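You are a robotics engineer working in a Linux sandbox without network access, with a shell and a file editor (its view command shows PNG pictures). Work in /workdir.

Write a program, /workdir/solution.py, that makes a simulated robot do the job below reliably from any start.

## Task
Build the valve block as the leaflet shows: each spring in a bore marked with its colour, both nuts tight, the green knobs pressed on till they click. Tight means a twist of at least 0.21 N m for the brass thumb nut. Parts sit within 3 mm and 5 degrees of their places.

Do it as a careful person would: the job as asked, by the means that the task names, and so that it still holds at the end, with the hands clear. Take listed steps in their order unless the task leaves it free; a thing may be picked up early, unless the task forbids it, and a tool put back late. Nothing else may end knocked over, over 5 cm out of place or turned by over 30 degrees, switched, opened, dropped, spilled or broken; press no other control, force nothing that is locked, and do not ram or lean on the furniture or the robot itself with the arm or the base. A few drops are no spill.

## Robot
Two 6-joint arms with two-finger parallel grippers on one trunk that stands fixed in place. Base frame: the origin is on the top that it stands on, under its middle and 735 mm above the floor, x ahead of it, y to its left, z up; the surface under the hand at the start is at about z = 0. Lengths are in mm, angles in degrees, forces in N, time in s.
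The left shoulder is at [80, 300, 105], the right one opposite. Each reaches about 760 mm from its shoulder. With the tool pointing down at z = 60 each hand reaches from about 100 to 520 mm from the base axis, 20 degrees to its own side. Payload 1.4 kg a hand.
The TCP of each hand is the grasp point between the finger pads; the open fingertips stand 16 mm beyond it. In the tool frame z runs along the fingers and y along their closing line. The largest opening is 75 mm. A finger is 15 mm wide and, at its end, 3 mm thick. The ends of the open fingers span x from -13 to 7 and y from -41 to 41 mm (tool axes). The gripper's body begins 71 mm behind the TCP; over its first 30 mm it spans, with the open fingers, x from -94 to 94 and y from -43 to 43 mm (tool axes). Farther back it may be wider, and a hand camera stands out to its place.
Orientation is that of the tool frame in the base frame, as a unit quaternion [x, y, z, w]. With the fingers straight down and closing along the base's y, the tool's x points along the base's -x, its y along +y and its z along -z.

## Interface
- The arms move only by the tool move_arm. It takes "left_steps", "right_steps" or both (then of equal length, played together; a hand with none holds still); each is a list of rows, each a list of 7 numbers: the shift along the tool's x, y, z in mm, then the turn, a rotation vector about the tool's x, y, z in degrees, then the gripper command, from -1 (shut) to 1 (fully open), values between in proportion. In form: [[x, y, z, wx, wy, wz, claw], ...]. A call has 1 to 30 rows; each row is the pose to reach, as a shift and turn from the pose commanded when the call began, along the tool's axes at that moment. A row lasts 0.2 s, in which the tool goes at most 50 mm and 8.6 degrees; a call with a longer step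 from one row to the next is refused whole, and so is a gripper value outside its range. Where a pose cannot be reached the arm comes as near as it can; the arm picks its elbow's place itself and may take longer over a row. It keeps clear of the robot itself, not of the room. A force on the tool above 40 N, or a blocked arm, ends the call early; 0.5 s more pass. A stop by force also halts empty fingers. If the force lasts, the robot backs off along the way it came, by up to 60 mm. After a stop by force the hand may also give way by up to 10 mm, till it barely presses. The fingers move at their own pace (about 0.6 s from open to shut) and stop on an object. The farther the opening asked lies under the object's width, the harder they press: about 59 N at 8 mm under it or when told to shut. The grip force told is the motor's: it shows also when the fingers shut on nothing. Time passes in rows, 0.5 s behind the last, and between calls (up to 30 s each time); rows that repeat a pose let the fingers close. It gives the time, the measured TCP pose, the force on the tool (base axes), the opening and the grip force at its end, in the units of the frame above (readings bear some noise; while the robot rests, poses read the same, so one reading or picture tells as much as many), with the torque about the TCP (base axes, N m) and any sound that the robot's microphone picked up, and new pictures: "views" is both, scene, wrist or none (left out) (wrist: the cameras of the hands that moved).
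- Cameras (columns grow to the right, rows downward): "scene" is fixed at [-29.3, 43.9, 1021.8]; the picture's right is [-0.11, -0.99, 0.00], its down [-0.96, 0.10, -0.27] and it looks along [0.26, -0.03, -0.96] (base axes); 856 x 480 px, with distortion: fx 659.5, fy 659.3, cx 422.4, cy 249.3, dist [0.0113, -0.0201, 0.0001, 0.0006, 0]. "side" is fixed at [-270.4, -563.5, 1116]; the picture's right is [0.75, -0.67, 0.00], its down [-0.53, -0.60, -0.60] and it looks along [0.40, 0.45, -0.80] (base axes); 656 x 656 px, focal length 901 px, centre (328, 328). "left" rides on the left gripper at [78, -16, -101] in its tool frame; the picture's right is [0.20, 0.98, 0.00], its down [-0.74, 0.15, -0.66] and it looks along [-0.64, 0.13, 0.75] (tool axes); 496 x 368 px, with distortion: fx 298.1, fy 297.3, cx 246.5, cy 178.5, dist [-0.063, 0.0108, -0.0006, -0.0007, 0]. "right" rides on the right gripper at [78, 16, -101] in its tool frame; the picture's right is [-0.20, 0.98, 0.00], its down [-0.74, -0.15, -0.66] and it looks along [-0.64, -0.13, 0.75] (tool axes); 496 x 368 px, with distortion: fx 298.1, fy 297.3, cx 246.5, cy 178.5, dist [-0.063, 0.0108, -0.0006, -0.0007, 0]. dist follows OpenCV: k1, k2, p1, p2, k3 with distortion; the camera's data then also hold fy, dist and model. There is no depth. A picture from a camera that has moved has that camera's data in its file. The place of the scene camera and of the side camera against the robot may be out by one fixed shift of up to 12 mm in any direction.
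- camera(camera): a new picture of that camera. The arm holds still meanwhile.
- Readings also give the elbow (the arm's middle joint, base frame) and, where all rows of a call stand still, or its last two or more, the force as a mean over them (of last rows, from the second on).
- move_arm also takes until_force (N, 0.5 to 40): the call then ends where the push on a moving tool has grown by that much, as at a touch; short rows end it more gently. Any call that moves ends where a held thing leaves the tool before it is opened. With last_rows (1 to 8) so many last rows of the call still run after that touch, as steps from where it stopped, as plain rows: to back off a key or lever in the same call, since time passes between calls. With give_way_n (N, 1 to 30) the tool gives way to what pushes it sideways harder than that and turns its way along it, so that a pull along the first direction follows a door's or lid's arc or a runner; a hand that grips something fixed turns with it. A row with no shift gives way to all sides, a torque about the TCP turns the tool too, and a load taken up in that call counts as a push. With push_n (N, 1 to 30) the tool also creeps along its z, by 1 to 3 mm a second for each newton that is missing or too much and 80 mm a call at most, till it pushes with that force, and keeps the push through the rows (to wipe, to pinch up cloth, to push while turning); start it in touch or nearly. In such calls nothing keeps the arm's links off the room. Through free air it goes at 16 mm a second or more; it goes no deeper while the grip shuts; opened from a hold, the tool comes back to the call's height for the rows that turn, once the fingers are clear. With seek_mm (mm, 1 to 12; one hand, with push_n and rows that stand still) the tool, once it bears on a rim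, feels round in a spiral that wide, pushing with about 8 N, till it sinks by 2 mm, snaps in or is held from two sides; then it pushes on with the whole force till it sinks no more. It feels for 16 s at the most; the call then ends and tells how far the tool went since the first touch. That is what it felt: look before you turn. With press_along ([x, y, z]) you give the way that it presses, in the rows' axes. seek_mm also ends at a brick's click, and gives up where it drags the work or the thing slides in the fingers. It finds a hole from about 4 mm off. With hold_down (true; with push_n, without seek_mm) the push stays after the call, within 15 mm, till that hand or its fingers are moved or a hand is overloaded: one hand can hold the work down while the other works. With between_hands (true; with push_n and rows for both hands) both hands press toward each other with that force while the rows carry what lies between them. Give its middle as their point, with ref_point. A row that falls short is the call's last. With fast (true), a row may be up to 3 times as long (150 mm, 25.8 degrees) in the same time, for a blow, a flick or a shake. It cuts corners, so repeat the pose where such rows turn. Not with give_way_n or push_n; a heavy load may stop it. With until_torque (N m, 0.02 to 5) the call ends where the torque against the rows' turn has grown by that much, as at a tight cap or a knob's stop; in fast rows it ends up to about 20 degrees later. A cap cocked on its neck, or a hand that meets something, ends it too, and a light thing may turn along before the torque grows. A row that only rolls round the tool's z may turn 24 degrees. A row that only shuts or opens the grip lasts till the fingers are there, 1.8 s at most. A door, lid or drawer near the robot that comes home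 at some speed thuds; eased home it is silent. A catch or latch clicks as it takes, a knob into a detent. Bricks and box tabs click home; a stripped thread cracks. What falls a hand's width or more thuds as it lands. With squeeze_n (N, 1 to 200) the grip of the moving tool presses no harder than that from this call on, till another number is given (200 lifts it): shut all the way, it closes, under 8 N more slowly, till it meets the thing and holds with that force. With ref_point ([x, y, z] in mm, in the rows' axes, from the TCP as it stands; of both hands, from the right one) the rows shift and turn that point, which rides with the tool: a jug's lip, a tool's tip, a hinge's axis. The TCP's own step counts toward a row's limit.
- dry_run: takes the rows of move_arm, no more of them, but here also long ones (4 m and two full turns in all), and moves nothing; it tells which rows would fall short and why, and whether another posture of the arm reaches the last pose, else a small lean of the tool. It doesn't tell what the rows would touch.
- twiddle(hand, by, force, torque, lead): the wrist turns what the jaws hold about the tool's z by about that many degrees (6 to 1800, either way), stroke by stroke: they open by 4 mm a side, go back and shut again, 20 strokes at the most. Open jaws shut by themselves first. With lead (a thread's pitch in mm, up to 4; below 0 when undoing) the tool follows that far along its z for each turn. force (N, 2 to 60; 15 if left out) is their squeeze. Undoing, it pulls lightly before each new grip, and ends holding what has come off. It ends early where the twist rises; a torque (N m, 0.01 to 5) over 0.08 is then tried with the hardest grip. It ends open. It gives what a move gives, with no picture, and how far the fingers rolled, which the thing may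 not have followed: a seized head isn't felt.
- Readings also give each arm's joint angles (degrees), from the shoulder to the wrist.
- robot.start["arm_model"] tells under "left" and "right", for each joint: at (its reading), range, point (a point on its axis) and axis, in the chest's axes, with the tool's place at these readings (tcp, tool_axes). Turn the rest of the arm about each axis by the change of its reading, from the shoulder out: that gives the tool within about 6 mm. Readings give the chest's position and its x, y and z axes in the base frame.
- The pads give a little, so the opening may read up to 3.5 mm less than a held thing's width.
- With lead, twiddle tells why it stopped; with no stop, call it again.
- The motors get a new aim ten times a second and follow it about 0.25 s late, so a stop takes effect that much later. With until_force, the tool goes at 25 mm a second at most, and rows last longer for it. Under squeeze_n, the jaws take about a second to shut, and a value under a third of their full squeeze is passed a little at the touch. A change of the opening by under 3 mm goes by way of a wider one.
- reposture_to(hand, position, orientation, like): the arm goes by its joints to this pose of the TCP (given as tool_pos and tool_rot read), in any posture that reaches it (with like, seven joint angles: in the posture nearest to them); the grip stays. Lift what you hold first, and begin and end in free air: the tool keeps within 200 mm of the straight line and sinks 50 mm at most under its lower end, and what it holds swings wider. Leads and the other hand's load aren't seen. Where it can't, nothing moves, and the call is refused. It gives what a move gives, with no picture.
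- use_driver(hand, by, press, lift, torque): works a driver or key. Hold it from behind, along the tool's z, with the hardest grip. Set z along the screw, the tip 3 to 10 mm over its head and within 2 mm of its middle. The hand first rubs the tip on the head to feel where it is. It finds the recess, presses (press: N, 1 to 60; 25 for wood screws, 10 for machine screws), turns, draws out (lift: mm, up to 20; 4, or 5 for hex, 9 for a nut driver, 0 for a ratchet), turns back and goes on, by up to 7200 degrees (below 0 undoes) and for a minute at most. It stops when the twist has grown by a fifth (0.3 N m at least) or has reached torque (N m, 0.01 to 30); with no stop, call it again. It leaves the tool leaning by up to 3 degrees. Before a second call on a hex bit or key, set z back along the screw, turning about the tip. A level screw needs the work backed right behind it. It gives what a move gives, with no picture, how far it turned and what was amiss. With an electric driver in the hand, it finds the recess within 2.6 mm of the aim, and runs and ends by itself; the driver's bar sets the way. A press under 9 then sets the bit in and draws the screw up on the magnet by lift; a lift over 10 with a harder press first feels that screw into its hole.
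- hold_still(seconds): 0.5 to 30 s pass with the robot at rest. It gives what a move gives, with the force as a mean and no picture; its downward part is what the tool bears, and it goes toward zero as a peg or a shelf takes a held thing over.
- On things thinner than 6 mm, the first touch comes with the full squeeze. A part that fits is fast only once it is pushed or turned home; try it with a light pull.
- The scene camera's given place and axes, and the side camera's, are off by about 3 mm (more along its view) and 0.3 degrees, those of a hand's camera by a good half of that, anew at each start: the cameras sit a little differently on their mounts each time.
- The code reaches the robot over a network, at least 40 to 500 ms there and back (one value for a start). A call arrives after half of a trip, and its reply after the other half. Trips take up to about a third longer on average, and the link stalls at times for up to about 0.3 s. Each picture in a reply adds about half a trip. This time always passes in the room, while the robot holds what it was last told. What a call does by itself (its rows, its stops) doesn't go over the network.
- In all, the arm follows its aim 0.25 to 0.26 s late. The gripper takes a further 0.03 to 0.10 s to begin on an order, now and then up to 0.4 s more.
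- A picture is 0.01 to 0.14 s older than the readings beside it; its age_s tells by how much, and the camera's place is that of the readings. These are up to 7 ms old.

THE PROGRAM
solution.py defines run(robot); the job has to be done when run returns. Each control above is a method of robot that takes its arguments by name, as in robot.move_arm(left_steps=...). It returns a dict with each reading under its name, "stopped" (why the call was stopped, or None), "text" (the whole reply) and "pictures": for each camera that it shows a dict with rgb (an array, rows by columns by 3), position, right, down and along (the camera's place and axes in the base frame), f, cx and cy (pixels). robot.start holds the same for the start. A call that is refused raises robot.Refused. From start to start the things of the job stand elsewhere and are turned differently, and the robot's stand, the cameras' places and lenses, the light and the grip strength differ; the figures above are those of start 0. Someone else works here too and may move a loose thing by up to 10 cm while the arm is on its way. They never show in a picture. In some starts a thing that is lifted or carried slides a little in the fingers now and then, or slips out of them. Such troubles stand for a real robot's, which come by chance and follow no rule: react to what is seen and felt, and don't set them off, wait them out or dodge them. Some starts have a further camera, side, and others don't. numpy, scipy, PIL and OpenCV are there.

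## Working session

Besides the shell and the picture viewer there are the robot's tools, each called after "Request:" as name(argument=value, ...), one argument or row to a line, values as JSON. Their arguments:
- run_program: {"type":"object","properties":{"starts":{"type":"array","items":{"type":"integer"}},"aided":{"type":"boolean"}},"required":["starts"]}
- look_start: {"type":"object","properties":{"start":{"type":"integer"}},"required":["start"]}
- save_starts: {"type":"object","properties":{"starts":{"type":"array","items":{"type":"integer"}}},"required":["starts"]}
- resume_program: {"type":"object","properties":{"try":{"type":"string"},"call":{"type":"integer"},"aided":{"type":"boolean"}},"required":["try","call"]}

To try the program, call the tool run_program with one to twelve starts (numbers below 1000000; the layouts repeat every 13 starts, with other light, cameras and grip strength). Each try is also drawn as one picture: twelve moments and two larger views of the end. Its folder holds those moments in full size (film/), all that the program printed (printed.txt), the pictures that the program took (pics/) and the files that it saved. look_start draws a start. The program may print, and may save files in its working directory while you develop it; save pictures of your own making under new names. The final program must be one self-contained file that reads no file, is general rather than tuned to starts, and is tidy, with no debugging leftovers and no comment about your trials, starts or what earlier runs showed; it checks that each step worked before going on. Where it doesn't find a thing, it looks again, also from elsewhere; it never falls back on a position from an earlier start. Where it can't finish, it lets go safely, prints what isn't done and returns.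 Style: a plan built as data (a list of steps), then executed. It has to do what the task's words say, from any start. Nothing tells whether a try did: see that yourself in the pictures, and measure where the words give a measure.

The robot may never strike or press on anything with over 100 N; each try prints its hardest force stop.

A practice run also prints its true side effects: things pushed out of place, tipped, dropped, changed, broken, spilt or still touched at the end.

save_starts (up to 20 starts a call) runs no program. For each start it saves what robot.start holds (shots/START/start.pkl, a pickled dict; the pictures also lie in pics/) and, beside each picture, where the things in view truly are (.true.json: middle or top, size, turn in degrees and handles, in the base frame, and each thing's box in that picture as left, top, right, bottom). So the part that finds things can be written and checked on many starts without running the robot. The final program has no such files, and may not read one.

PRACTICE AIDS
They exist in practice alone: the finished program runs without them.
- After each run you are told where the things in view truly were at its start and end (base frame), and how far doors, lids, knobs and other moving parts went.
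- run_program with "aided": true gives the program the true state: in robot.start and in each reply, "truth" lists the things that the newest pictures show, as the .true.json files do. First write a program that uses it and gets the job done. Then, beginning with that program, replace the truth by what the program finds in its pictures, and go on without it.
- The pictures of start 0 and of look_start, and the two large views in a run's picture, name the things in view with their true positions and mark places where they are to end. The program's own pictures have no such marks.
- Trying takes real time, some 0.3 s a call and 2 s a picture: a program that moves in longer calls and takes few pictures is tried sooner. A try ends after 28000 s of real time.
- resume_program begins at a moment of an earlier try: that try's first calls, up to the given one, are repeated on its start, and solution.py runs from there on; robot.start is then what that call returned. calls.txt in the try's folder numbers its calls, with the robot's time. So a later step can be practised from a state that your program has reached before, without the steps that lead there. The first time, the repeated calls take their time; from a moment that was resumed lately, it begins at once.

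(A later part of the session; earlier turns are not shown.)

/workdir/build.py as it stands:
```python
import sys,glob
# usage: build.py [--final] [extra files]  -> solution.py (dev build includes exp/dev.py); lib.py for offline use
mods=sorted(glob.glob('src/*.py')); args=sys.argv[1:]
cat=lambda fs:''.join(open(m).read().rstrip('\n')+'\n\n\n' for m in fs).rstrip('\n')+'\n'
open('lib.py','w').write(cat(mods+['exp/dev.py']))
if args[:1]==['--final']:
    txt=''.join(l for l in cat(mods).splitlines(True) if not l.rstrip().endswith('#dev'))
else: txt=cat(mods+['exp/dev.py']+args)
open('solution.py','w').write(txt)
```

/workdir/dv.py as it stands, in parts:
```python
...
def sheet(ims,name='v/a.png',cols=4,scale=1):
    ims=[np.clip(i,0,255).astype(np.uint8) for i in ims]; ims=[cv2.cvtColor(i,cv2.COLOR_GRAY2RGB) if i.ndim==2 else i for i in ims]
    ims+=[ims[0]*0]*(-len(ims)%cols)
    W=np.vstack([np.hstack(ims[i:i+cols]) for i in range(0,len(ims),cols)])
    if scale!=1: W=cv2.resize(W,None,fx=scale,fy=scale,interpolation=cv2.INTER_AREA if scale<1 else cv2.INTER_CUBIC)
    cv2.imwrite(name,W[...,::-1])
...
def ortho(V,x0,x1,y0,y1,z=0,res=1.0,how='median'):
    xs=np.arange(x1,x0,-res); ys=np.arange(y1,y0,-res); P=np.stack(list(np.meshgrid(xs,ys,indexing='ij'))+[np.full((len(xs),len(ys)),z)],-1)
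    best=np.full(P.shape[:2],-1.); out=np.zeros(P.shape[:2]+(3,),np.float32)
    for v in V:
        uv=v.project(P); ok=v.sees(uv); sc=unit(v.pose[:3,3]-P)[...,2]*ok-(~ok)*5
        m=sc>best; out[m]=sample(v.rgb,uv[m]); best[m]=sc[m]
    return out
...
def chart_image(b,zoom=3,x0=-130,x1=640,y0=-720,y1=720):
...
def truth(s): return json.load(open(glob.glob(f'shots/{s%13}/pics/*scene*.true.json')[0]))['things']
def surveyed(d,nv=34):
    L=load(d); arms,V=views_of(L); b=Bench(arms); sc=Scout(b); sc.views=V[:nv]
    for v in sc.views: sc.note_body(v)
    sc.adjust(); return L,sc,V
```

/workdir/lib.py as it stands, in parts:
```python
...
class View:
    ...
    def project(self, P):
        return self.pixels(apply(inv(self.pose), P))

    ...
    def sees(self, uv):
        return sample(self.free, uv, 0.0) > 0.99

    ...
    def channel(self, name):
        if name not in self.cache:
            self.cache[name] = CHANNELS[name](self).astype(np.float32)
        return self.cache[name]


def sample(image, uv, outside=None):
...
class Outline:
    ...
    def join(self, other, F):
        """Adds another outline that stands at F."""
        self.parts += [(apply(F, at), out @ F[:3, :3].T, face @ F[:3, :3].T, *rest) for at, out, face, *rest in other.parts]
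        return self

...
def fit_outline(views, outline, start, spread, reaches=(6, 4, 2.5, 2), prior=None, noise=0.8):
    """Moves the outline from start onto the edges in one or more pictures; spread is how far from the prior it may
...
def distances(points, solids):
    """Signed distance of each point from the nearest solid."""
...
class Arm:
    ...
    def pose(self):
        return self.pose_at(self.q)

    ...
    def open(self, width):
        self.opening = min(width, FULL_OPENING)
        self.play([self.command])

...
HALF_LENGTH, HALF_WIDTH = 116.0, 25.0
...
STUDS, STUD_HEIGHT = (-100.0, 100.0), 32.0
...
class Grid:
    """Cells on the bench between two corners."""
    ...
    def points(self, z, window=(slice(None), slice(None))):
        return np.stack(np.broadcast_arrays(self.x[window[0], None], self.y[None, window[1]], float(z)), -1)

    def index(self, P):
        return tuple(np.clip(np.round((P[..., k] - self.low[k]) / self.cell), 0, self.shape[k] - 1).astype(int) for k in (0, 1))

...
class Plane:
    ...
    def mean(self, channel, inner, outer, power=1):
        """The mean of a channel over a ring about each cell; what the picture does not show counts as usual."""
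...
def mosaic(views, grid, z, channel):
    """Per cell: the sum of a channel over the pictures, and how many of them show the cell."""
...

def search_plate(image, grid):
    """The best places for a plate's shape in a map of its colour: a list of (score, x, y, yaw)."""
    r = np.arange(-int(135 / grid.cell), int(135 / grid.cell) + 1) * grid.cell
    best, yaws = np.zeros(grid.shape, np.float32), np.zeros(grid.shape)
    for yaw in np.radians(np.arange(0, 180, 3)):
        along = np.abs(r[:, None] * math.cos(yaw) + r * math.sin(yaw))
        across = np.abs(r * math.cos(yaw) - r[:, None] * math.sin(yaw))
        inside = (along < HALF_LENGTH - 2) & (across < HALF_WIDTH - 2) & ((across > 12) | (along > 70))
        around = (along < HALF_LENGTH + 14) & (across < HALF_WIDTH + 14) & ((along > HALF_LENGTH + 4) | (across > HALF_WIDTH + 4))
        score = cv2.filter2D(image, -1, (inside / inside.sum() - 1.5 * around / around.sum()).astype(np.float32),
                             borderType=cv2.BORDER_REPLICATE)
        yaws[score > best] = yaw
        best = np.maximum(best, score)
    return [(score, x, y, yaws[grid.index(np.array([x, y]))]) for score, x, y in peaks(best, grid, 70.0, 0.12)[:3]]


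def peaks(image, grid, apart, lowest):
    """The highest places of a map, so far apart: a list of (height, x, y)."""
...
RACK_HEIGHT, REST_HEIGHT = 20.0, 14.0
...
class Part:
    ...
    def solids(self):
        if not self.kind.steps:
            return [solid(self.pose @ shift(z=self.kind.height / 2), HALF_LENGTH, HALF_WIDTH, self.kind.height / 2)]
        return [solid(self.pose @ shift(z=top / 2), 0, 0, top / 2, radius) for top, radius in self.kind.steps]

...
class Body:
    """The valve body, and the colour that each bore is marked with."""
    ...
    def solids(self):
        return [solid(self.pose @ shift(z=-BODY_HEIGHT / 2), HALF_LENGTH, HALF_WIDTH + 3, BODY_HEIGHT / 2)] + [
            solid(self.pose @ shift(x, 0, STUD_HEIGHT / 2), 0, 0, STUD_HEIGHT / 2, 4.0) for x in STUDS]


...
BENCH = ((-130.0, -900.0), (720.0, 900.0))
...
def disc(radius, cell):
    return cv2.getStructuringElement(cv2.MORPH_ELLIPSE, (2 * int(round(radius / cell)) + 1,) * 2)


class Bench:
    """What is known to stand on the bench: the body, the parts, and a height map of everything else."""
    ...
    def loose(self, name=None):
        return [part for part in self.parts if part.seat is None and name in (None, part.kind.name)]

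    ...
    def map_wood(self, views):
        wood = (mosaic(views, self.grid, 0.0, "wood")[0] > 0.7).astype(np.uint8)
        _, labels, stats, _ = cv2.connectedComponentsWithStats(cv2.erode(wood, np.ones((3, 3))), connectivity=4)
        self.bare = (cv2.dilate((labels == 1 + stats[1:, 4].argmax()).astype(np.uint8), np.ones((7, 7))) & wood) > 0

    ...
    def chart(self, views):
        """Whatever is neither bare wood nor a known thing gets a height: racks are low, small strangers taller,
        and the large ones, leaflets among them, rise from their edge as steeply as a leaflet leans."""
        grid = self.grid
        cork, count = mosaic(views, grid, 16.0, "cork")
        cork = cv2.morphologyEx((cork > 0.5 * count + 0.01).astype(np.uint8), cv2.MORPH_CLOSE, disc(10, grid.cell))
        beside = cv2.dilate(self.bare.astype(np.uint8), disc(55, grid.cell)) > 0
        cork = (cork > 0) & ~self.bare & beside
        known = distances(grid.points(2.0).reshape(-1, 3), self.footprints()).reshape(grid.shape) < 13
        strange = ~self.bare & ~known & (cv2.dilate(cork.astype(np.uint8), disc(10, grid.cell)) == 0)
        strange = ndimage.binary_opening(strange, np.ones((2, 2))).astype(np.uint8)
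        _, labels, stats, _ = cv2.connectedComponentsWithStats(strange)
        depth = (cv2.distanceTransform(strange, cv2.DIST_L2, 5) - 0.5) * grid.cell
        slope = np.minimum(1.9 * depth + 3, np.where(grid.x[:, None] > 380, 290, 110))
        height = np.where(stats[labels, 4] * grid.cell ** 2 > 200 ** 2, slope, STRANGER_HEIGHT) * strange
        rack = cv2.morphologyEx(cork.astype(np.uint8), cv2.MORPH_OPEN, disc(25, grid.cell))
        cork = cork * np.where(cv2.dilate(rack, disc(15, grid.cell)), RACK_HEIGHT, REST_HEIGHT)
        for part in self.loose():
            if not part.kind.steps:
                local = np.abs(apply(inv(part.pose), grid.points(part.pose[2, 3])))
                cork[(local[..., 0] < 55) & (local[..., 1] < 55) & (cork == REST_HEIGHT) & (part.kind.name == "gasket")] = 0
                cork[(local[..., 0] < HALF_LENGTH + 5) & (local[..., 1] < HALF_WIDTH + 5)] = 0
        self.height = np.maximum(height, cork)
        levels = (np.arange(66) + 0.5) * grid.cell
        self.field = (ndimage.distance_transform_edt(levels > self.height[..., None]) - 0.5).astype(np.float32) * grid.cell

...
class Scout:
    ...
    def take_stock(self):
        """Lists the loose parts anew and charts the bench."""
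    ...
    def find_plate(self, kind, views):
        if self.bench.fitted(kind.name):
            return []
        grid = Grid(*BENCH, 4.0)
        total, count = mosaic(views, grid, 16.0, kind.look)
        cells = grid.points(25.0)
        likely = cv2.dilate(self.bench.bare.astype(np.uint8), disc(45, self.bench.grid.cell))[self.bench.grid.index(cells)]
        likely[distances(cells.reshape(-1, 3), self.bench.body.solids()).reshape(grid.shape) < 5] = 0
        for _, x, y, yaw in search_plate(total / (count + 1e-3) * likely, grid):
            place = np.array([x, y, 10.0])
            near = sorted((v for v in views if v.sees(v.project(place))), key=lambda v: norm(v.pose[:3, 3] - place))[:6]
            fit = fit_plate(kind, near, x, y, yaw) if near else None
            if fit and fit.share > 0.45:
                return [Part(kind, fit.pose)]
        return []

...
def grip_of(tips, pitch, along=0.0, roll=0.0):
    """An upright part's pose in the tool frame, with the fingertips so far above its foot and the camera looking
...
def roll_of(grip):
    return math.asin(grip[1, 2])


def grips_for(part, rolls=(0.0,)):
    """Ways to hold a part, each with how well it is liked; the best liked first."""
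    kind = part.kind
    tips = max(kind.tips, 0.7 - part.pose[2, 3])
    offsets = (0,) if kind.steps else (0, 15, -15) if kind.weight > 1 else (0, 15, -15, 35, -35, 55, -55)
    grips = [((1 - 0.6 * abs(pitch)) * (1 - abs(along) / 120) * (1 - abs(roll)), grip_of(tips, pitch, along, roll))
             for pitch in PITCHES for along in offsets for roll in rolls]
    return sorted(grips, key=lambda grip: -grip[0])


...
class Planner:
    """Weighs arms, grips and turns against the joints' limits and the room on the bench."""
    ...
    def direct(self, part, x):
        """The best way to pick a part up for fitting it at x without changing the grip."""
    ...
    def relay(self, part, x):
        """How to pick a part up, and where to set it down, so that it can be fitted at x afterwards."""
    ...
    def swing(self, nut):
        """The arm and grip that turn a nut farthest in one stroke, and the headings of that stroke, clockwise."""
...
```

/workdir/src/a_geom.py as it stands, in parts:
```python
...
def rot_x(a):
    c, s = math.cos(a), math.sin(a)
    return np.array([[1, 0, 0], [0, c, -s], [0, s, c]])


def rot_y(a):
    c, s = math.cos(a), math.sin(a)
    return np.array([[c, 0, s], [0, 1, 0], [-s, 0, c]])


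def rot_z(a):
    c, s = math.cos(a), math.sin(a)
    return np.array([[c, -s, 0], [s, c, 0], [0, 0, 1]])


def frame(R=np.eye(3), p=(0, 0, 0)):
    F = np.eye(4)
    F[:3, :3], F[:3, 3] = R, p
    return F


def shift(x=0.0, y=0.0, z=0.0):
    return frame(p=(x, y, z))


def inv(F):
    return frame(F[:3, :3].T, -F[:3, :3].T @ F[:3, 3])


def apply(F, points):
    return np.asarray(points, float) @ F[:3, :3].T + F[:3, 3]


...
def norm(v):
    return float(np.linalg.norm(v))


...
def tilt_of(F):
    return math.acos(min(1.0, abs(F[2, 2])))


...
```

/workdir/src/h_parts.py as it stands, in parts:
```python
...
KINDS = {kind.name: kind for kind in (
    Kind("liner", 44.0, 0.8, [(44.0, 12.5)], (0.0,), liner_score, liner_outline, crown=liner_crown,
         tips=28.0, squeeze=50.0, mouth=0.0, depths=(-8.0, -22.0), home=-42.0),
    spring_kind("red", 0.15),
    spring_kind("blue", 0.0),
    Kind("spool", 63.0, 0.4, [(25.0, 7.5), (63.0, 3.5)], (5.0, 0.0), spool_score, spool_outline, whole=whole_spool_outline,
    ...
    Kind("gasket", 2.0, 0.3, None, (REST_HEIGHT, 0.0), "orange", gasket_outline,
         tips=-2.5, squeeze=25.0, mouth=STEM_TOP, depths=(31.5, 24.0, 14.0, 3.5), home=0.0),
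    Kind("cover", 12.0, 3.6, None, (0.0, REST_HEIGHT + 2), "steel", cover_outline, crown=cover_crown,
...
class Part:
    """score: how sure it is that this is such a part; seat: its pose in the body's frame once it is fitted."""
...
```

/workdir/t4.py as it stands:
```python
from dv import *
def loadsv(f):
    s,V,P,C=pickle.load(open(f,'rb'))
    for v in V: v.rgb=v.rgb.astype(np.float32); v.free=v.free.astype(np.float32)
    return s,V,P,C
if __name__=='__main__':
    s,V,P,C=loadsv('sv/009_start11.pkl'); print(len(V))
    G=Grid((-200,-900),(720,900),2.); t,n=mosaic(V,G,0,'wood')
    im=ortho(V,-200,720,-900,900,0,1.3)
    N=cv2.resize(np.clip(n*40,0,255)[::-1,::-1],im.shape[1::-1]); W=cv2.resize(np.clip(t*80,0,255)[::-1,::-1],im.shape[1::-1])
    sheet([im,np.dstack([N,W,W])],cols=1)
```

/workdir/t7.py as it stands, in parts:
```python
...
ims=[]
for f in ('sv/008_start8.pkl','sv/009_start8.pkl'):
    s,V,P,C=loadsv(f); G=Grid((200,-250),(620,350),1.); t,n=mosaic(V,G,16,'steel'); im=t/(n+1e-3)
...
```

```bash
cd /workdir && sed -i 's/tips=-2.5, squeeze=25.0, mouth=STEM_TOP, depths=(31.5, 24.0, 14.0, 3.5)/tips=-2.5, squeeze=25.0, mouth=STUD_HEIGHT, depths=(24.0, 14.0, 3.5)/' src/h_parts.py && python3 build.py && cat > t1.py <<'EOF'
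from dv import *
import sys,time
for d in sys.argv[1:]:
    L,sc,V=surveyed('runs/'+d); b=sc.bench; t=time.time(); sc.take_stock(); print(d,'stock %.0fs'%(time.time()-t),b.body.pose[:3,3])
    for k in KINDS: print(' ',k,' '.join('(%.0f,%.0f,%.0f %.2f)'%(*p.pose[:3,3],p.score) for p in b.loose(k)))
    P=Planner(b)
    for k,x in (('liner',57.),('red spring',57.),('spool',-57.),('gasket',0.),('cover',0.),('nut',100.),('knob',19.)):
        t=time.time(); R=[P.direct(p,x) for p in b.loose(k)]
        print('   plan',k,['%.2f%s'%(r.merit,r.arm.hand[0] if r.arm else '') for r in R],'%.1fs'%(time.time()-t))
        for r,p in zip(R,b.loose(k)):
            if r.merit<.05 or k=='cover':
                t=time.time()
                try: pk,pl=P.relay(p,x); print('      relay',p.pose[:3,3],np.degrees(np.arcsin(p.pose[2,:2])),pk.arm.hand,round(pk.merit,2),'roll',round(np.degrees(roll_of(pk.grip))),pl[:3,3],'%.1fs'%(time.time()-t))
                except Trouble as e: print('      ',p.pose[:3,3],e,'%.1fs'%(time.time()-t))
    for x in STUDS:
        n=Part(KINDS['nut'],shift()); n.seat=shift(x); a,g,y=P.swing(n); print('   swing',a.hand,np.degrees(tilt_of(g)),np.degrees(y[[0,-1]]),len(y))
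    cv2.imwrite('v/chart_%s.png'%d,chart_image(b)[...,::-1])
EOF
(timeout 550 python3 t1.py 009_start8 009_start0 > o0.txt 2>&1 & timeout 550 python3 t1.py 009_start10 009_start5 > o1.txt 2>&1; wait); cat o0.txt o1.txt
```

```text
009_start8 stock 14s [259.82  -0.53  50.  ]
  liner (180,330,0 0.91) (492,316,0 0.91) (222,276,0 0.90) (270,232,0 0.86) (216,-454,0 0.58) (228,-772,0 0.41)
  red spring (324,-288,20 0.92) (330,-212,20 0.89)
  blue spring (326,-250,20 0.95) (332,-170,20 0.84) (578,-124,20 0.59) (500,-688,20 0.46)
  spool (380,-212,5 0.92) (382,-174,5 0.91) (376,-254,5 0.89) (374,-292,5 0.87) (402,-510,0 0.22) (388,-512,0 0.16) (414,-494,0 0.16) (438,-526,0 0.15)
  gasket (334,188,14 1.00)
  cover 
  nut (288,-360,0 0.83) (484,-368,0 0.80)
  knob (110,-98,0 0.98) (374,-400,0 0.96) (478,-288,0 0.96) (412,-78,0 0.95)
   plan liner ['0.64l', '0.61l', '0.65l', '0.64l', '0.58r', '0.52r'] 6.7s
   plan red spring ['0.43r', '0.43r'] 3.3s
   plan spool ['0.96r', '0.97r', '0.97r', '0.97r', '0.34r', '0.82r', '0.92r', '0.90r'] 2.4s
   plan gasket ['0.00'] 0.8s
       [333.51 187.57  13.53] no hand can get at the gasket 0.8s
   plan cover [] 0.0s
   plan nut ['0.84r', '0.80r'] 0.7s
   plan knob ['0.92l', '0.91r', '0.92r', '0.78r'] 1.6s
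   swing right 0.0 [  67.71 -157.71] 33
   swing left 0.0 [347.71 112.29] 35
009_start0 stock 11s [210.13  50.35  50.  ]
  liner (322,128,0 0.94) (306,36,0 0.93) (374,-86,0 0.91) (226,392,0 0.87) (170,-468,0 0.52) (170,-408,0 0.52) (176,-512,0 0.41)
  red spring (230,-148,20 0.93) (222,-228,20 0.91)
  blue spring (234,-108,20 0.89) (228,-188,20 0.82) (450,-636,20 0.54)
  spool (286,-114,5 0.88) (282,-154,5 0.81) (278,-192,5 0.72) (272,-236,5 0.71) (356,-464,0 0.18) (342,-470,0 0.17) (348,38,0 0.15)
  gasket (296,284,11 1.00)
  cover (238,252,14 1.00)
  nut (360,46,0 0.82) (372,-176,0 0.80)
  knob (120,-54,0 0.98) (486,-242,0 0.95) (-20,-152,0 0.92)
   plan liner ['0.64l', '0.63l', '0.54r', '0.64l', '0.41r', '0.53r', '0.55r'] 6.7s
   plan red spring ['0.39r', '0.39r'] 3.6s
   plan spool ['0.96r', '0.96r', '0.96r', '0.96r', '0.35r', '0.83r', '0.96l'] 2.1s
   plan gasket ['0.55l'] 0.5s
   plan cover ['0.97l'] 0.0s
      relay [238.29 251.58  14.26] [ 1.93 -2.08] left 0.99 roll 0 [ 30. 120.   0.] 0.5s
   plan nut ['0.94l', '0.70l'] 0.7s
   plan knob ['0.96l', '0.82r', '0.92l'] 0.8s
   swing left 0.0 [317.71  92.29] 33
   swing left 0.0 [337.71 102.29] 35
009_start10 stock 8s [259.93 299.42  50.  ]
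  liner (350,266,0 0.94) (160,300,0 0.87) (248,668,0 0.79) (518,590,0 0.76) (216,-138,0 0.41) (218,-172,0 0.40)
  red spring (194,30,20 0.95) (220,-44,20 0.92)
  blue spring (180,66,20 0.95) (204,-8,20 0.78)
  spool (242,48,5 0.89) (254,10,5 0.86) (268,-26,5 0.81) (228,84,5 0.76)
  gasket (345,534,13 1.00)
  cover (150,527,-0 1.00)
  nut (400,262,0 0.84) (432,92,0 0.81)
  knob (436,182,0 0.96) (294,156,0 0.96) (318,378,0 0.96) (424,-18,0 0.91)
   plan liner ['0.66l', '0.65l', '0.65l', '0.47l', '0.47l', '0.32l'] 5.4s
   plan red spring ['0.44l', '0.44l'] 3.1s
   plan spool ['0.99l', '0.99l', '0.99l', '0.99l'] 0.9s
   plan gasket ['0.62l'] 0.4s
   plan cover ['0.74l'] 0.1s
      relay [149.73 527.07  -0.38] [0.   0.01] left 0.98 roll 0 [350. 100.   0.] 0.6s
   plan nut ['0.98l', '0.98l'] 0.4s
   plan knob ['0.99l', '0.99l', '0.99l', '0.94l'] 0.8s
   swing left 0.0 [357.71 122.29] 35
   swing left 0.0 [  57.71 -177.71] 35
009_start5 stock 7s [ 257.86 -203.27   50.  ]
  liner (400,-120,0 0.92) (184,-44,0 0.91) (170,-158,0 0.87) (240,134,0 0.79) (222,-770,0 0.76) (220,-744,0 0.37)
  red spring (234,-494,20 0.94) (252,-416,20 0.93)
  blue spring (262,-380,20 0.90) (244,-456,20 0.77) (574,-418,20 0.50)
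  spool (312,-390,5 0.93) (302,-430,5 0.91) (292,-468,5 0.87) (282,-506,5 0.85) (298,-416,5 0.37) (274,-494,5 0.35) (418,-708,0 0.17)
  gasket (337,42,12 1.00)
  cover (106,34,-2 1.00)
  nut (414,-272,0 0.86)
  knob (444,-336,0 0.96) (408,-474,0 0.96) (350,-602,0 0.94) (202,-228,0 0.93)
   plan liner ['0.65r', '0.65r', '0.65r', '0.58r', '0.53r', '0.38r'] 5.5s
   plan red spring ['0.42r', '0.43r'] 2.4s
   plan spool ['0.97r', '0.96r', '0.99r', '0.99r', '0.87r', '0.90r', '0.21r'] 2.3s
   plan gasket ['0.00'] 0.5s
       [337.18  42.12  12.21] no hand can get at the gasket 0.5s
   plan cover ['0.77r'] 0.1s
      relay [105.97  34.07  -2.18] [-0.01  0.  ] right 1.0 roll 0 [ 190. -580.    0.] 0.4s
   plan nut ['0.97r'] 0.1s
   plan knob ['0.94r', '0.98r', '0.92r', '0.83r'] 1.1s
   swing right 0.0 [387.71 152.29] 35
   swing right 0.0 [  67.71 -167.71] 35
```

```bash
cd /workdir && cat > t2.py <<'EOF'
from dv import *
import sys
ims=[]
for d,c in (('009_start8',(334,188)),('009_start5',(337,42)),('009_start8',(440,25))):
    s,V,P,C=__import__('t4').loadsv('sv/%s.pkl'%d)
    ims.append(ortho(V,c[0]-150,c[0]+150,c[1]-150,c[1]+150,10,.6))
for d,c in (('009_start8',(334,188)),('009_start5',(337,42)),('009_start8',(440,25))):
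    im=cv2.imread('v/chart_%s.png'%d)[...,::-1]; r=int((640-c[0])*.6); q=int((720-c[1])*.6)
    ims.append(cv2.resize(im[r-90:r+90,q-90:q+90],ims[0].shape[1::-1],interpolation=cv2.INTER_NEAREST))
sheet(ims,cols=3)
EOF
python3 t2.py
```

```text
(no output)
```

View /workdir/v/a.png

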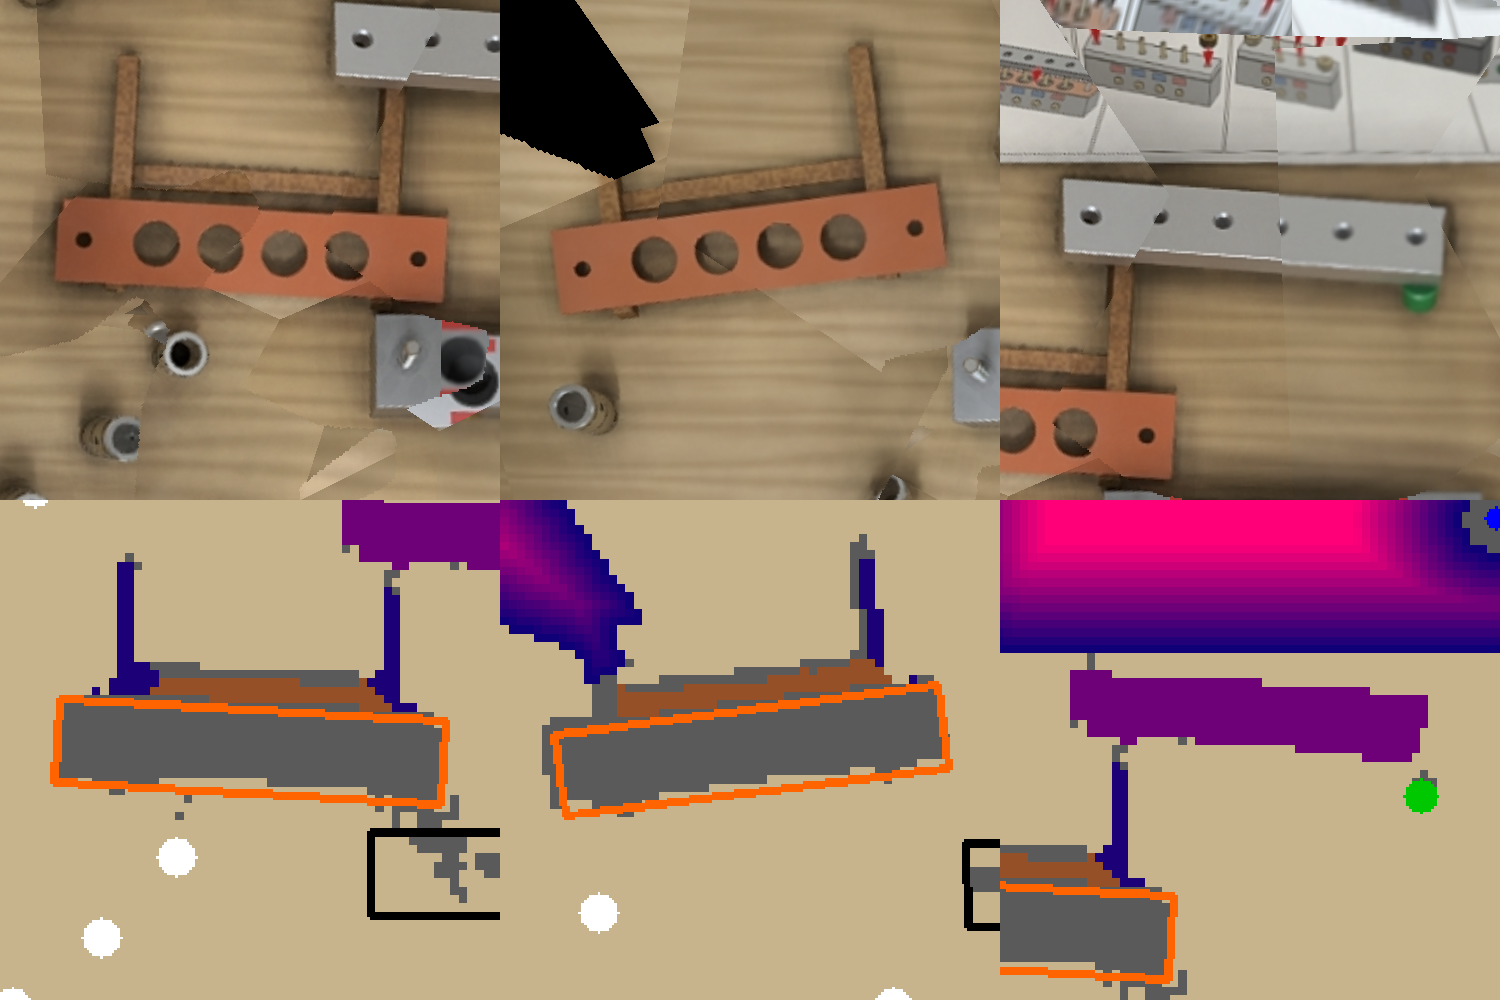

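```bash
cd /workdir && cat > t3.py <<'EOF'
from t4 import *
s,V,P,C=loadsv('sv/009_start8.pkl')
# crossbar height: edges of a 12 mm bar
c=np.array([372.,185,0]); W=[v for v in V if v.sees(v.project(c))]
for v in W:
    t=np.arange(-25,25,.25); row=[]
    pts=c+np.outer(t,(1,0,0))[None]+np.outer(np.linspace(-20,20,9),(-.05,-1,0))[:,None]*1
    prof=sample(v.channel('cork'),v.project(pts)).mean(0); e=v.pose[:3,3]
    on=t[prof>.5]; print(e,'slope %.2f'%((c[0]-e[0])/e[2]),on[[0,-1]] if len(on) else None)
print([t for t in truth(8) if 'cover' in t['name']])
b=Bench({}); b.map_wood(V); G=Grid(*BENCH,4.); t,n=mosaic(V,G,16,'steel'); im=t/(n+1e-3); Pp=G.points(25)
im[distances(Pp.reshape(-1,3),Body(P,C).solids()).reshape(G.shape)<5]=0; im*=cv2.dilate(b.bare.astype(np.uint8),disc(45,5.))[b.grid.index(Pp)]
R=search_plate(im,G); print(R)
sheet([im[::-1,::-1]*255],cols=1,scale=3)
k=KINDS['cover']
for x,y,yaw in ((450,25,np.radians(86)),)+tuple(r[1:] for r in R[:1]):
  pl=np.array([x,y,10.]); near=sorted((v for v in V if v.sees(v.project(pl))),key=lambda v:norm(v.pose[:3,3]-pl))[:6]
  for z,p,r in [(0,0,0),(8, 0, 0), (18, 0.15, 0), (18, -0.15, 0), (10, 0, 0.3), (10, 0, -0.3)]:
    f=fit_outline(near,k.outline,frame(rot_z(yaw)@rot_y(p)@rot_x(r),(x,y,z)),(15,15,10,.15,.15,.1),(10,7,4,2.5,2)); print(z,p,r,round(f.share,2),f.count,f.pose[:3,3],np.degrees(np.arcsin(f.pose[2,:2])))
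EOF
python3 t3.py
```

```text
[283.69 551.81 373.  ] slope 0.24 [-13.    9.5]
[375.97 398.28 379.63] slope -0.01 [-15.75  10.25]
[385.84 223.63 378.77] slope -0.04 [-15.25  10.5 ]
[299.39  68.73 379.65] slope 0.19 [-3.25 12.25]
[127.08 186.46 285.69] slope 0.86 [ 0.5 13. ]
[179.49 249.81 286.73] slope 0.67 [-18.75  11.75]
[192.67 138.82 369.57] slope 0.49 [-6.75 12.25]
[267.28 270.58 365.04] slope 0.29 [-10.    11.75]
[232.46 410.56 369.14] slope 0.38 [-9.25 11.  ]
[185.93  12.11 380.03] slope 0.49 [-7.25 12.25]
[ 134.66 -194.61  287.04] slope 0.83 [-25.  13.]
[{'name': 'valve cover', 'centre': [450.0, 25.0, 15.0], 'size': [232.0, 50.0, 12.0], 'yaw': -94.0, 'tilt': 22, 'foot_top_z': [0.0, 30.0], 'box': [402, 224, 478, 274]}]
[(0.8007027506828308, np.float64(-78.0), np.float64(-656.0), np.float64(1.5707963267948966)), (0.7453036904335022, np.float64(430.0), np.float64(620.0), np.float64(0.0)), (0.6926392316818237, np.float64(94.0), np.float64(620.0), np.float64(0.0))]
0 0 0 0.51 353 [447.89  24.6    3.23] [-0.78  7.26]
8 0 0 0.51 352 [447.88  24.62   3.25] [-0.78  7.25]
18 0.15 0 0.26 171 [449.18  22.85  15.65] [-8.38  3.63]
18 -0.15 0 0.27 189 [448.96  25.57  12.62] [7.32 7.93]
10 0 0.3 0.7 480 [447.04  24.02   8.98] [-1.14 20.71]
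10 0 -0.3 0.51 353 [447.88  24.61   3.26] [-0.79  7.22]
0 0 0 0.08 10 [ -76.31 -655.98   -1.46] [ 0.89 -1.43]
8 0 0 0.11 12 [ -73.39 -653.85    5.77] [ 0.45 -1.1 ]
18 0.15 0 0.11 11 [ -69.79 -650.65   14.62] [-5.73 -0.06]
18 -0.15 0 0.04 4 [ -73.97 -655.     16.36] [9.58 0.36]
10 0 0.3 0.12 13 [ -77.65 -654.09    9.53] [-0.2  16.61]
10 0 -0.3 0.1 11 [ -67.05 -651.74    6.92] [ -0.31 -15.12]
```

View /workdir/v/a.png

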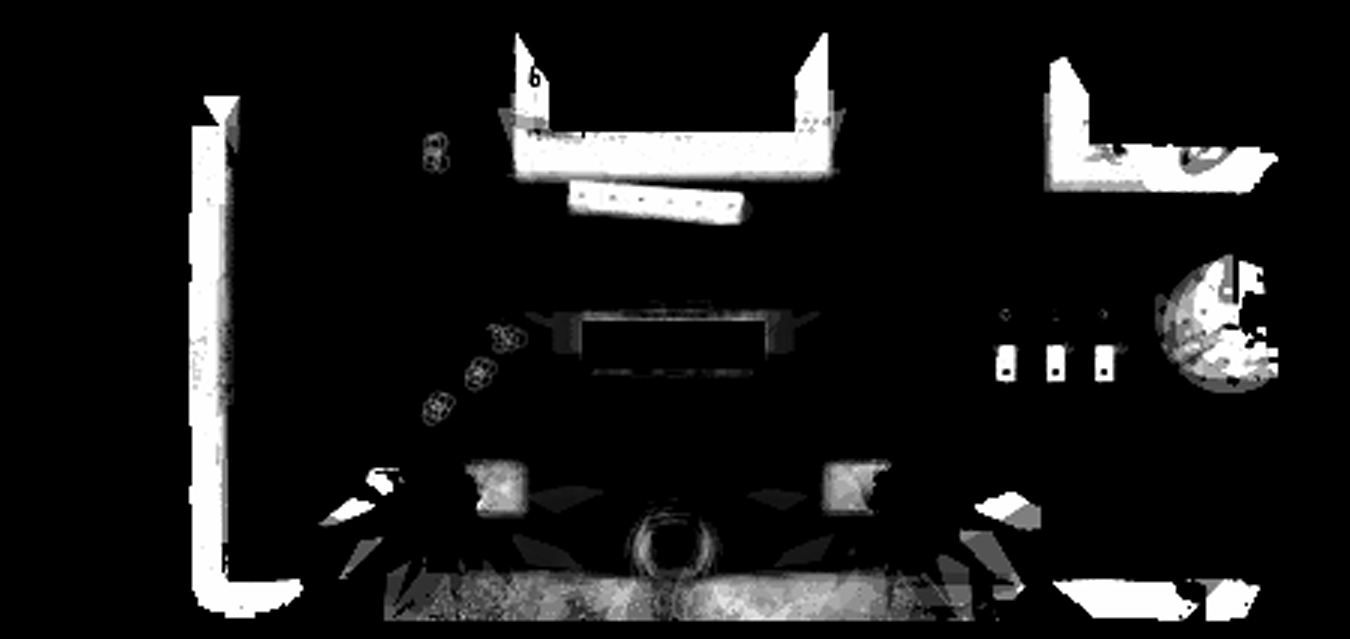

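```bash
cd /workdir && cat > ed.py <<'EOF'
def sub(f,a,b,n=1):
    import glob
    f=glob.glob('src/%s*.py'%f)[0] if len(f)==1 else f
    s=open(f).read(); assert a in s,(f,a); open(f,'w').write(s.replace(a,b,n))
def cut(f,a,b,new):
    import glob
    f=glob.glob('src/%s*.py'%f)[0] if len(f)==1 else f
    s=open(f).read(); i=s.index(a); j=s.index(b,i) if b else len(s); open(f,'w').write(s[:i]+new+s[j:])
EOF
python3 - <<'EOF'
from ed import *
sub('g','''def search_plate(image, grid):
    """The best places for a plate's shape in a map of its colour: a list of (score, x, y, yaw)."""''','''def search_plate(image, grid, likely):
    """The best of the likely places for a plate's shape in a map of its colour: a list of (score, x, y, yaw)."""''')
sub('g','peaks(best, grid, 70.0, 0.12)[:3]]','peaks(best * likely, grid, 70.0, 0.12)[:5]]')
cut('j','        cells = grid.points(25.0)','            place = np','''        cells = grid.points(25.0)
        likely = cv2.dilate(self.bench.bare.astype(np.uint8), disc(45, self.bench.grid.cell))[self.bench.grid.index(cells)]
        total[distances(cells.reshape(-1, 3), self.bench.body.solids()).reshape(grid.shape) < 5] = 0
        for _, x, y, yaw in search_plate(total / (count + 1e-3), grid, likely):
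''')
cut('i','        rack = cv2.morphologyEx(cork.astype','        self.height = np.max','''        for plate in self.loose("gasket") + self.loose("cover"):
            along, across, _ = np.abs(apply(inv(plate.pose), grid.points(plate.pose[2, 3]))).transpose(2, 0, 1)
            cork &= (along > HALF_LENGTH + 5) | (across > HALF_WIDTH + 5)
            cork &= (along > 58) | (across > 52) | (plate.kind.name == "cover")
        rack = cv2.morphologyEx(cork.astype(np.uint8), cv2.MORPH_OPEN, disc(25, grid.cell))
        cork = cork * np.where(cv2.dilate(rack, disc(15, grid.cell)), RACK_HEIGHT, REST_HEIGHT)
''')
EOF
python3 build.py; sed -i "s/(('liner',57.),('red spring',57.),('spool',-57.),('gasket',0.),('cover',0.),('nut',100.),('knob',19.))/(('gasket',0.),('cover',0.))/; s/    for k in KINDS: print/    for k in (): print/; s/    for x in STUDS:/    for x in ():/" t1.py
(timeout 550 python3 t1.py 009_start8 008_start1 008_start3 008_start4 008_start6 008_start7 > o0.txt 2>&1 & timeout 550 python3 t1.py 009_start5 008_start9 008_start11 008_start12 008_start8 > o1.txt 2>&1; wait); cat o0.txt o1.txt
```

```text
009_start8 stock 13s [259.82  -0.53  50.  ]
   plan gasket ['0.60l'] 0.4s
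   plan cover ['0.00'] 0.2s
      relay [447.03  24.02   8.98] [-1.14 20.71] right 0.94 roll -10 [170.     0.     4.49] 1.3s
008_start1 stock 10s [ 258.72 -100.59   50.  ]
   plan gasket ['0.51l'] 0.6s
   plan cover ['0.76l'] 0.2s
      relay [311.18 321.97   6.96] [-4.63 -2.81] left 0.95 roll 0 [150. -20.   0.] 0.6s
008_start3 stock 9s [259.3  -98.39  50.  ]
   plan gasket ['0.52l'] 0.5s
   plan cover ['0.00'] 0.4s
       [319.01 186.1    9.75] no hand can get at the cover 0.4s
008_start4 stock 8s [259.54   1.57  50.  ]
   plan gasket ['0.62l'] 0.3s
   plan cover ['0.85l'] 0.1s
      relay [444.23 292.76   9.14] [ -3.63 -10.89] left 0.88 roll 0 [170. 140.   0.] 1.2s
008_start6 stock 8s [ 259.04 -100.1    50.  ]
   plan gasket ['0.51l'] 0.4s
   plan cover ['0.75l'] 0.1s
      relay [320.05 312.7    7.97] [-4.93  0.33] left 0.95 roll 0 [190. 180.   0.] 0.7s
008_start7 stock 9s [258.65 -49.72  50.  ]
   plan gasket ['0.57l'] 0.4s
   plan cover ['0.94r'] 0.0s
      relay [424.38 -29.92  11.19] [-0.03  0.  ] right 0.96 roll 0 [130. -40.   0.] 0.6s
009_start5 stock 8s [ 257.86 -203.27   50.  ]
   plan gasket ['0.63r'] 0.2s
   plan cover ['0.77r'] 0.1s
      relay [105.97  34.07  -2.18] [-0.01  0.  ] right 1.0 roll 0 [ 190. -580.    0.] 0.5s
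008_start9 stock 10s [258.41   0.32  50.  ]
   plan gasket ['0.63l'] 0.5s
   plan cover ['0.88l'] 0.1s
      relay [441.31 286.5   13.1 ] [  4.73 -10.58] left 0.99 roll 0 [90. 80.  0.] 1.8s
008_start11 stock 9s [259.75  98.78  50.  ]
   plan gasket ['0.62l'] 0.3s
   plan cover ['0.93l'] 0.0s
      relay [263.48 349.81  -2.67] [ 0.02 -0.  ] left 0.96 roll 0 [170. 100.   0.] 0.5s
008_start12 stock 6s [261.19 397.28  50.  ]
   plan gasket ['0.63l'] 0.2s
   plan cover ['0.90l'] 0.0s
      relay [413.1  334.71  -1.44] [ 0.   -0.04] left 0.94 roll 0 [170. 600.   0.] 0.4s
008_start8 stock 9s [259.22  -0.45  50.  ]
   plan gasket ['0.59l'] 0.3s
   plan cover ['0.00'] 0.2s
      relay [446.09  25.12   9.38] [-1.16 20.79] right 0.94 roll -10 [170.     0.     4.51] 1.4s
```

```bash
cd /workdir && cat > t2.py <<'EOF'
from dv import *
import sys
ims=[]; L=(('008_start3',(320,186)),('008_start9',(440,286)),('008_start4',(440,290)))
for d,c in L:
    s,V,P,C=__import__('t4').loadsv('sv/%s.pkl'%d)
    ims.append(ortho(V,c[0]-150,c[0]+150,c[1]-150,c[1]+150,15,.7)); print([t for t in truth(s) if 'cover' in t['name'] or 'gasket' in t['name']])
for d,c in L:
    im=cv2.imread('v/chart_%s.png'%d)[...,::-1]; r=int((640-c[0])*.6); q=int((720-c[1])*.6)
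    ims.append(cv2.resize(im[r-90:r+90,q-90:q+90],ims[0].shape[1::-1],interpolation=cv2.INTER_NEAREST))
sheet(ims,cols=3)
EOF
python3 t2.py
```

```text
[{'name': 'fibre gasket', 'centre': [334.0, 103.0, 15.0], 'size': [232.0, 50.0, 2.0], 'yaw': -88.0, 'tilt': 0, 'foot_top_z': [14.0, 16.0], 'box': [325, 250, 381, 314]}, {'name': 'valve cover', 'centre': [322.0, 186.0, 22.0], 'size': [232.0, 50.0, 12.0], 'yaw': -151.0, 'tilt': 0, 'foot_top_z': [16.0, 28.0], 'box': [330, 314, 376, 344]}]
[{'name': 'fibre gasket', 'centre': [337.0, 210.0, 15.0], 'size': [232.0, 50.0, 2.0], 'yaw': -88.0, 'tilt': 0, 'foot_top_z': [14.0, 16.0], 'box': [481, 214, 506, 262]}, {'name': 'valve cover', 'centre': [445.0, 286.0, 20.0], 'size': [232.0, 50.0, 12.0], 'yaw': -6.0, 'tilt': 11, 'foot_top_z': [0.0, 39.0], 'box': [489, 206, 556, 232]}]
[{'name': 'fibre gasket', 'centre': [364.0, 189.0, 30.0], 'size': [232.0, 50.0, 2.0], 'yaw': -91.0, 'tilt': 10, 'foot_top_z': [9.0, 51.0], 'box': [479, 158, 549, 261]}, {'name': 'valve cover', 'centre': [446.0, 293.0, 17.0], 'size': [232.0, 50.0, 12.0], 'yaw': 10.0, 'tilt': 10, 'foot_top_z': [0.0, 34.0], 'box': [516, 144, 638, 203]}]
```

View /workdir/v/a.png

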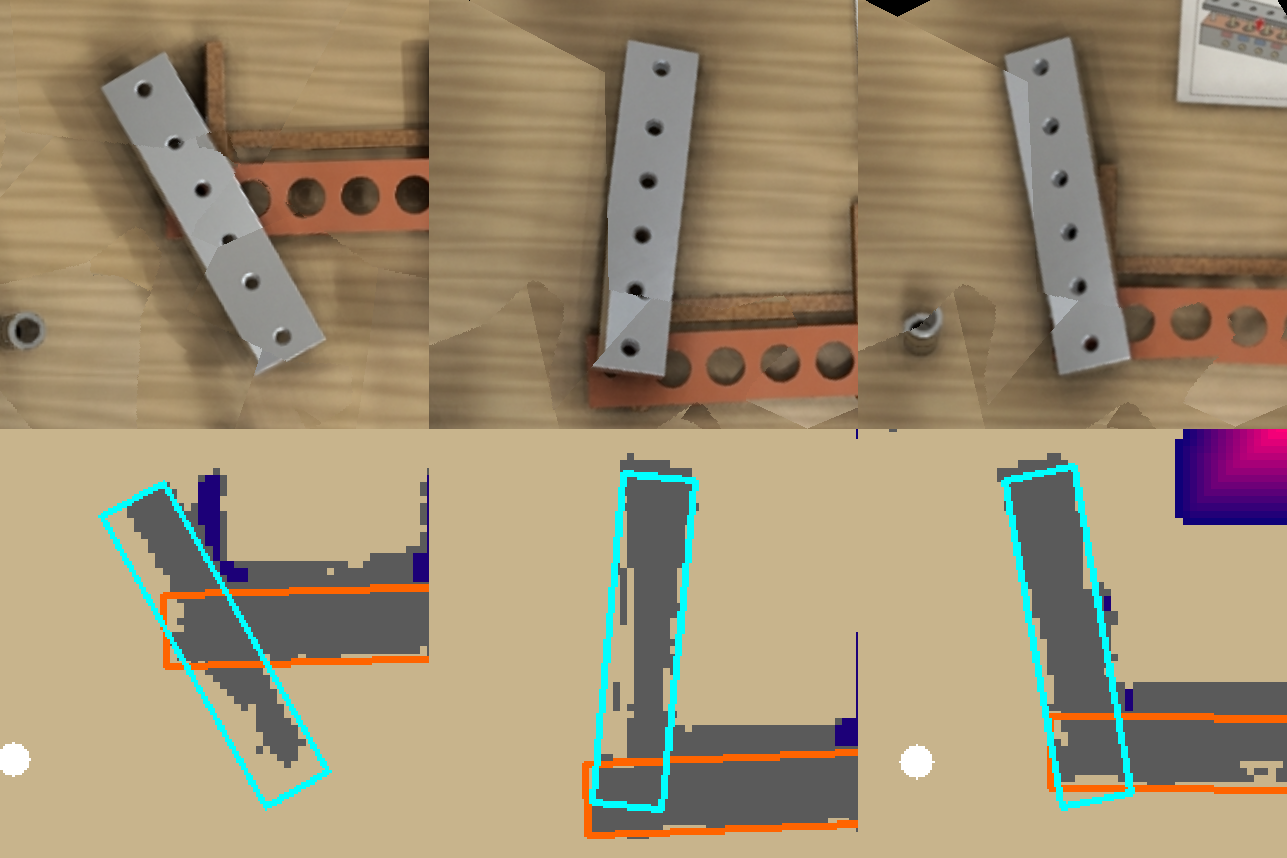

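```bash
cd /workdir && python3 - <<'EOF'
from ed import *
cut('k','    offsets = (0,) if kind.steps','    return sorted(grips','''    spots = {"cover": [(along, up) for along in (0, 15, -15) for up in (0, 3)],
             "gasket": [(along, 0) for along in (0, 15, -15, 35, -35, 55, -55)]}.get(kind.name, [(0, 0)])
    grips = [((1 - 0.6 * abs(pitch)) * (1 - abs(along) / 120 - up / 10) * (1 - abs(roll)), grip_of(tips + up, pitch, along, roll))
             for pitch in PITCHES for along, up in spots for roll in rolls]
''')
EOF
python3 build.py
```

```text
(no output)
```

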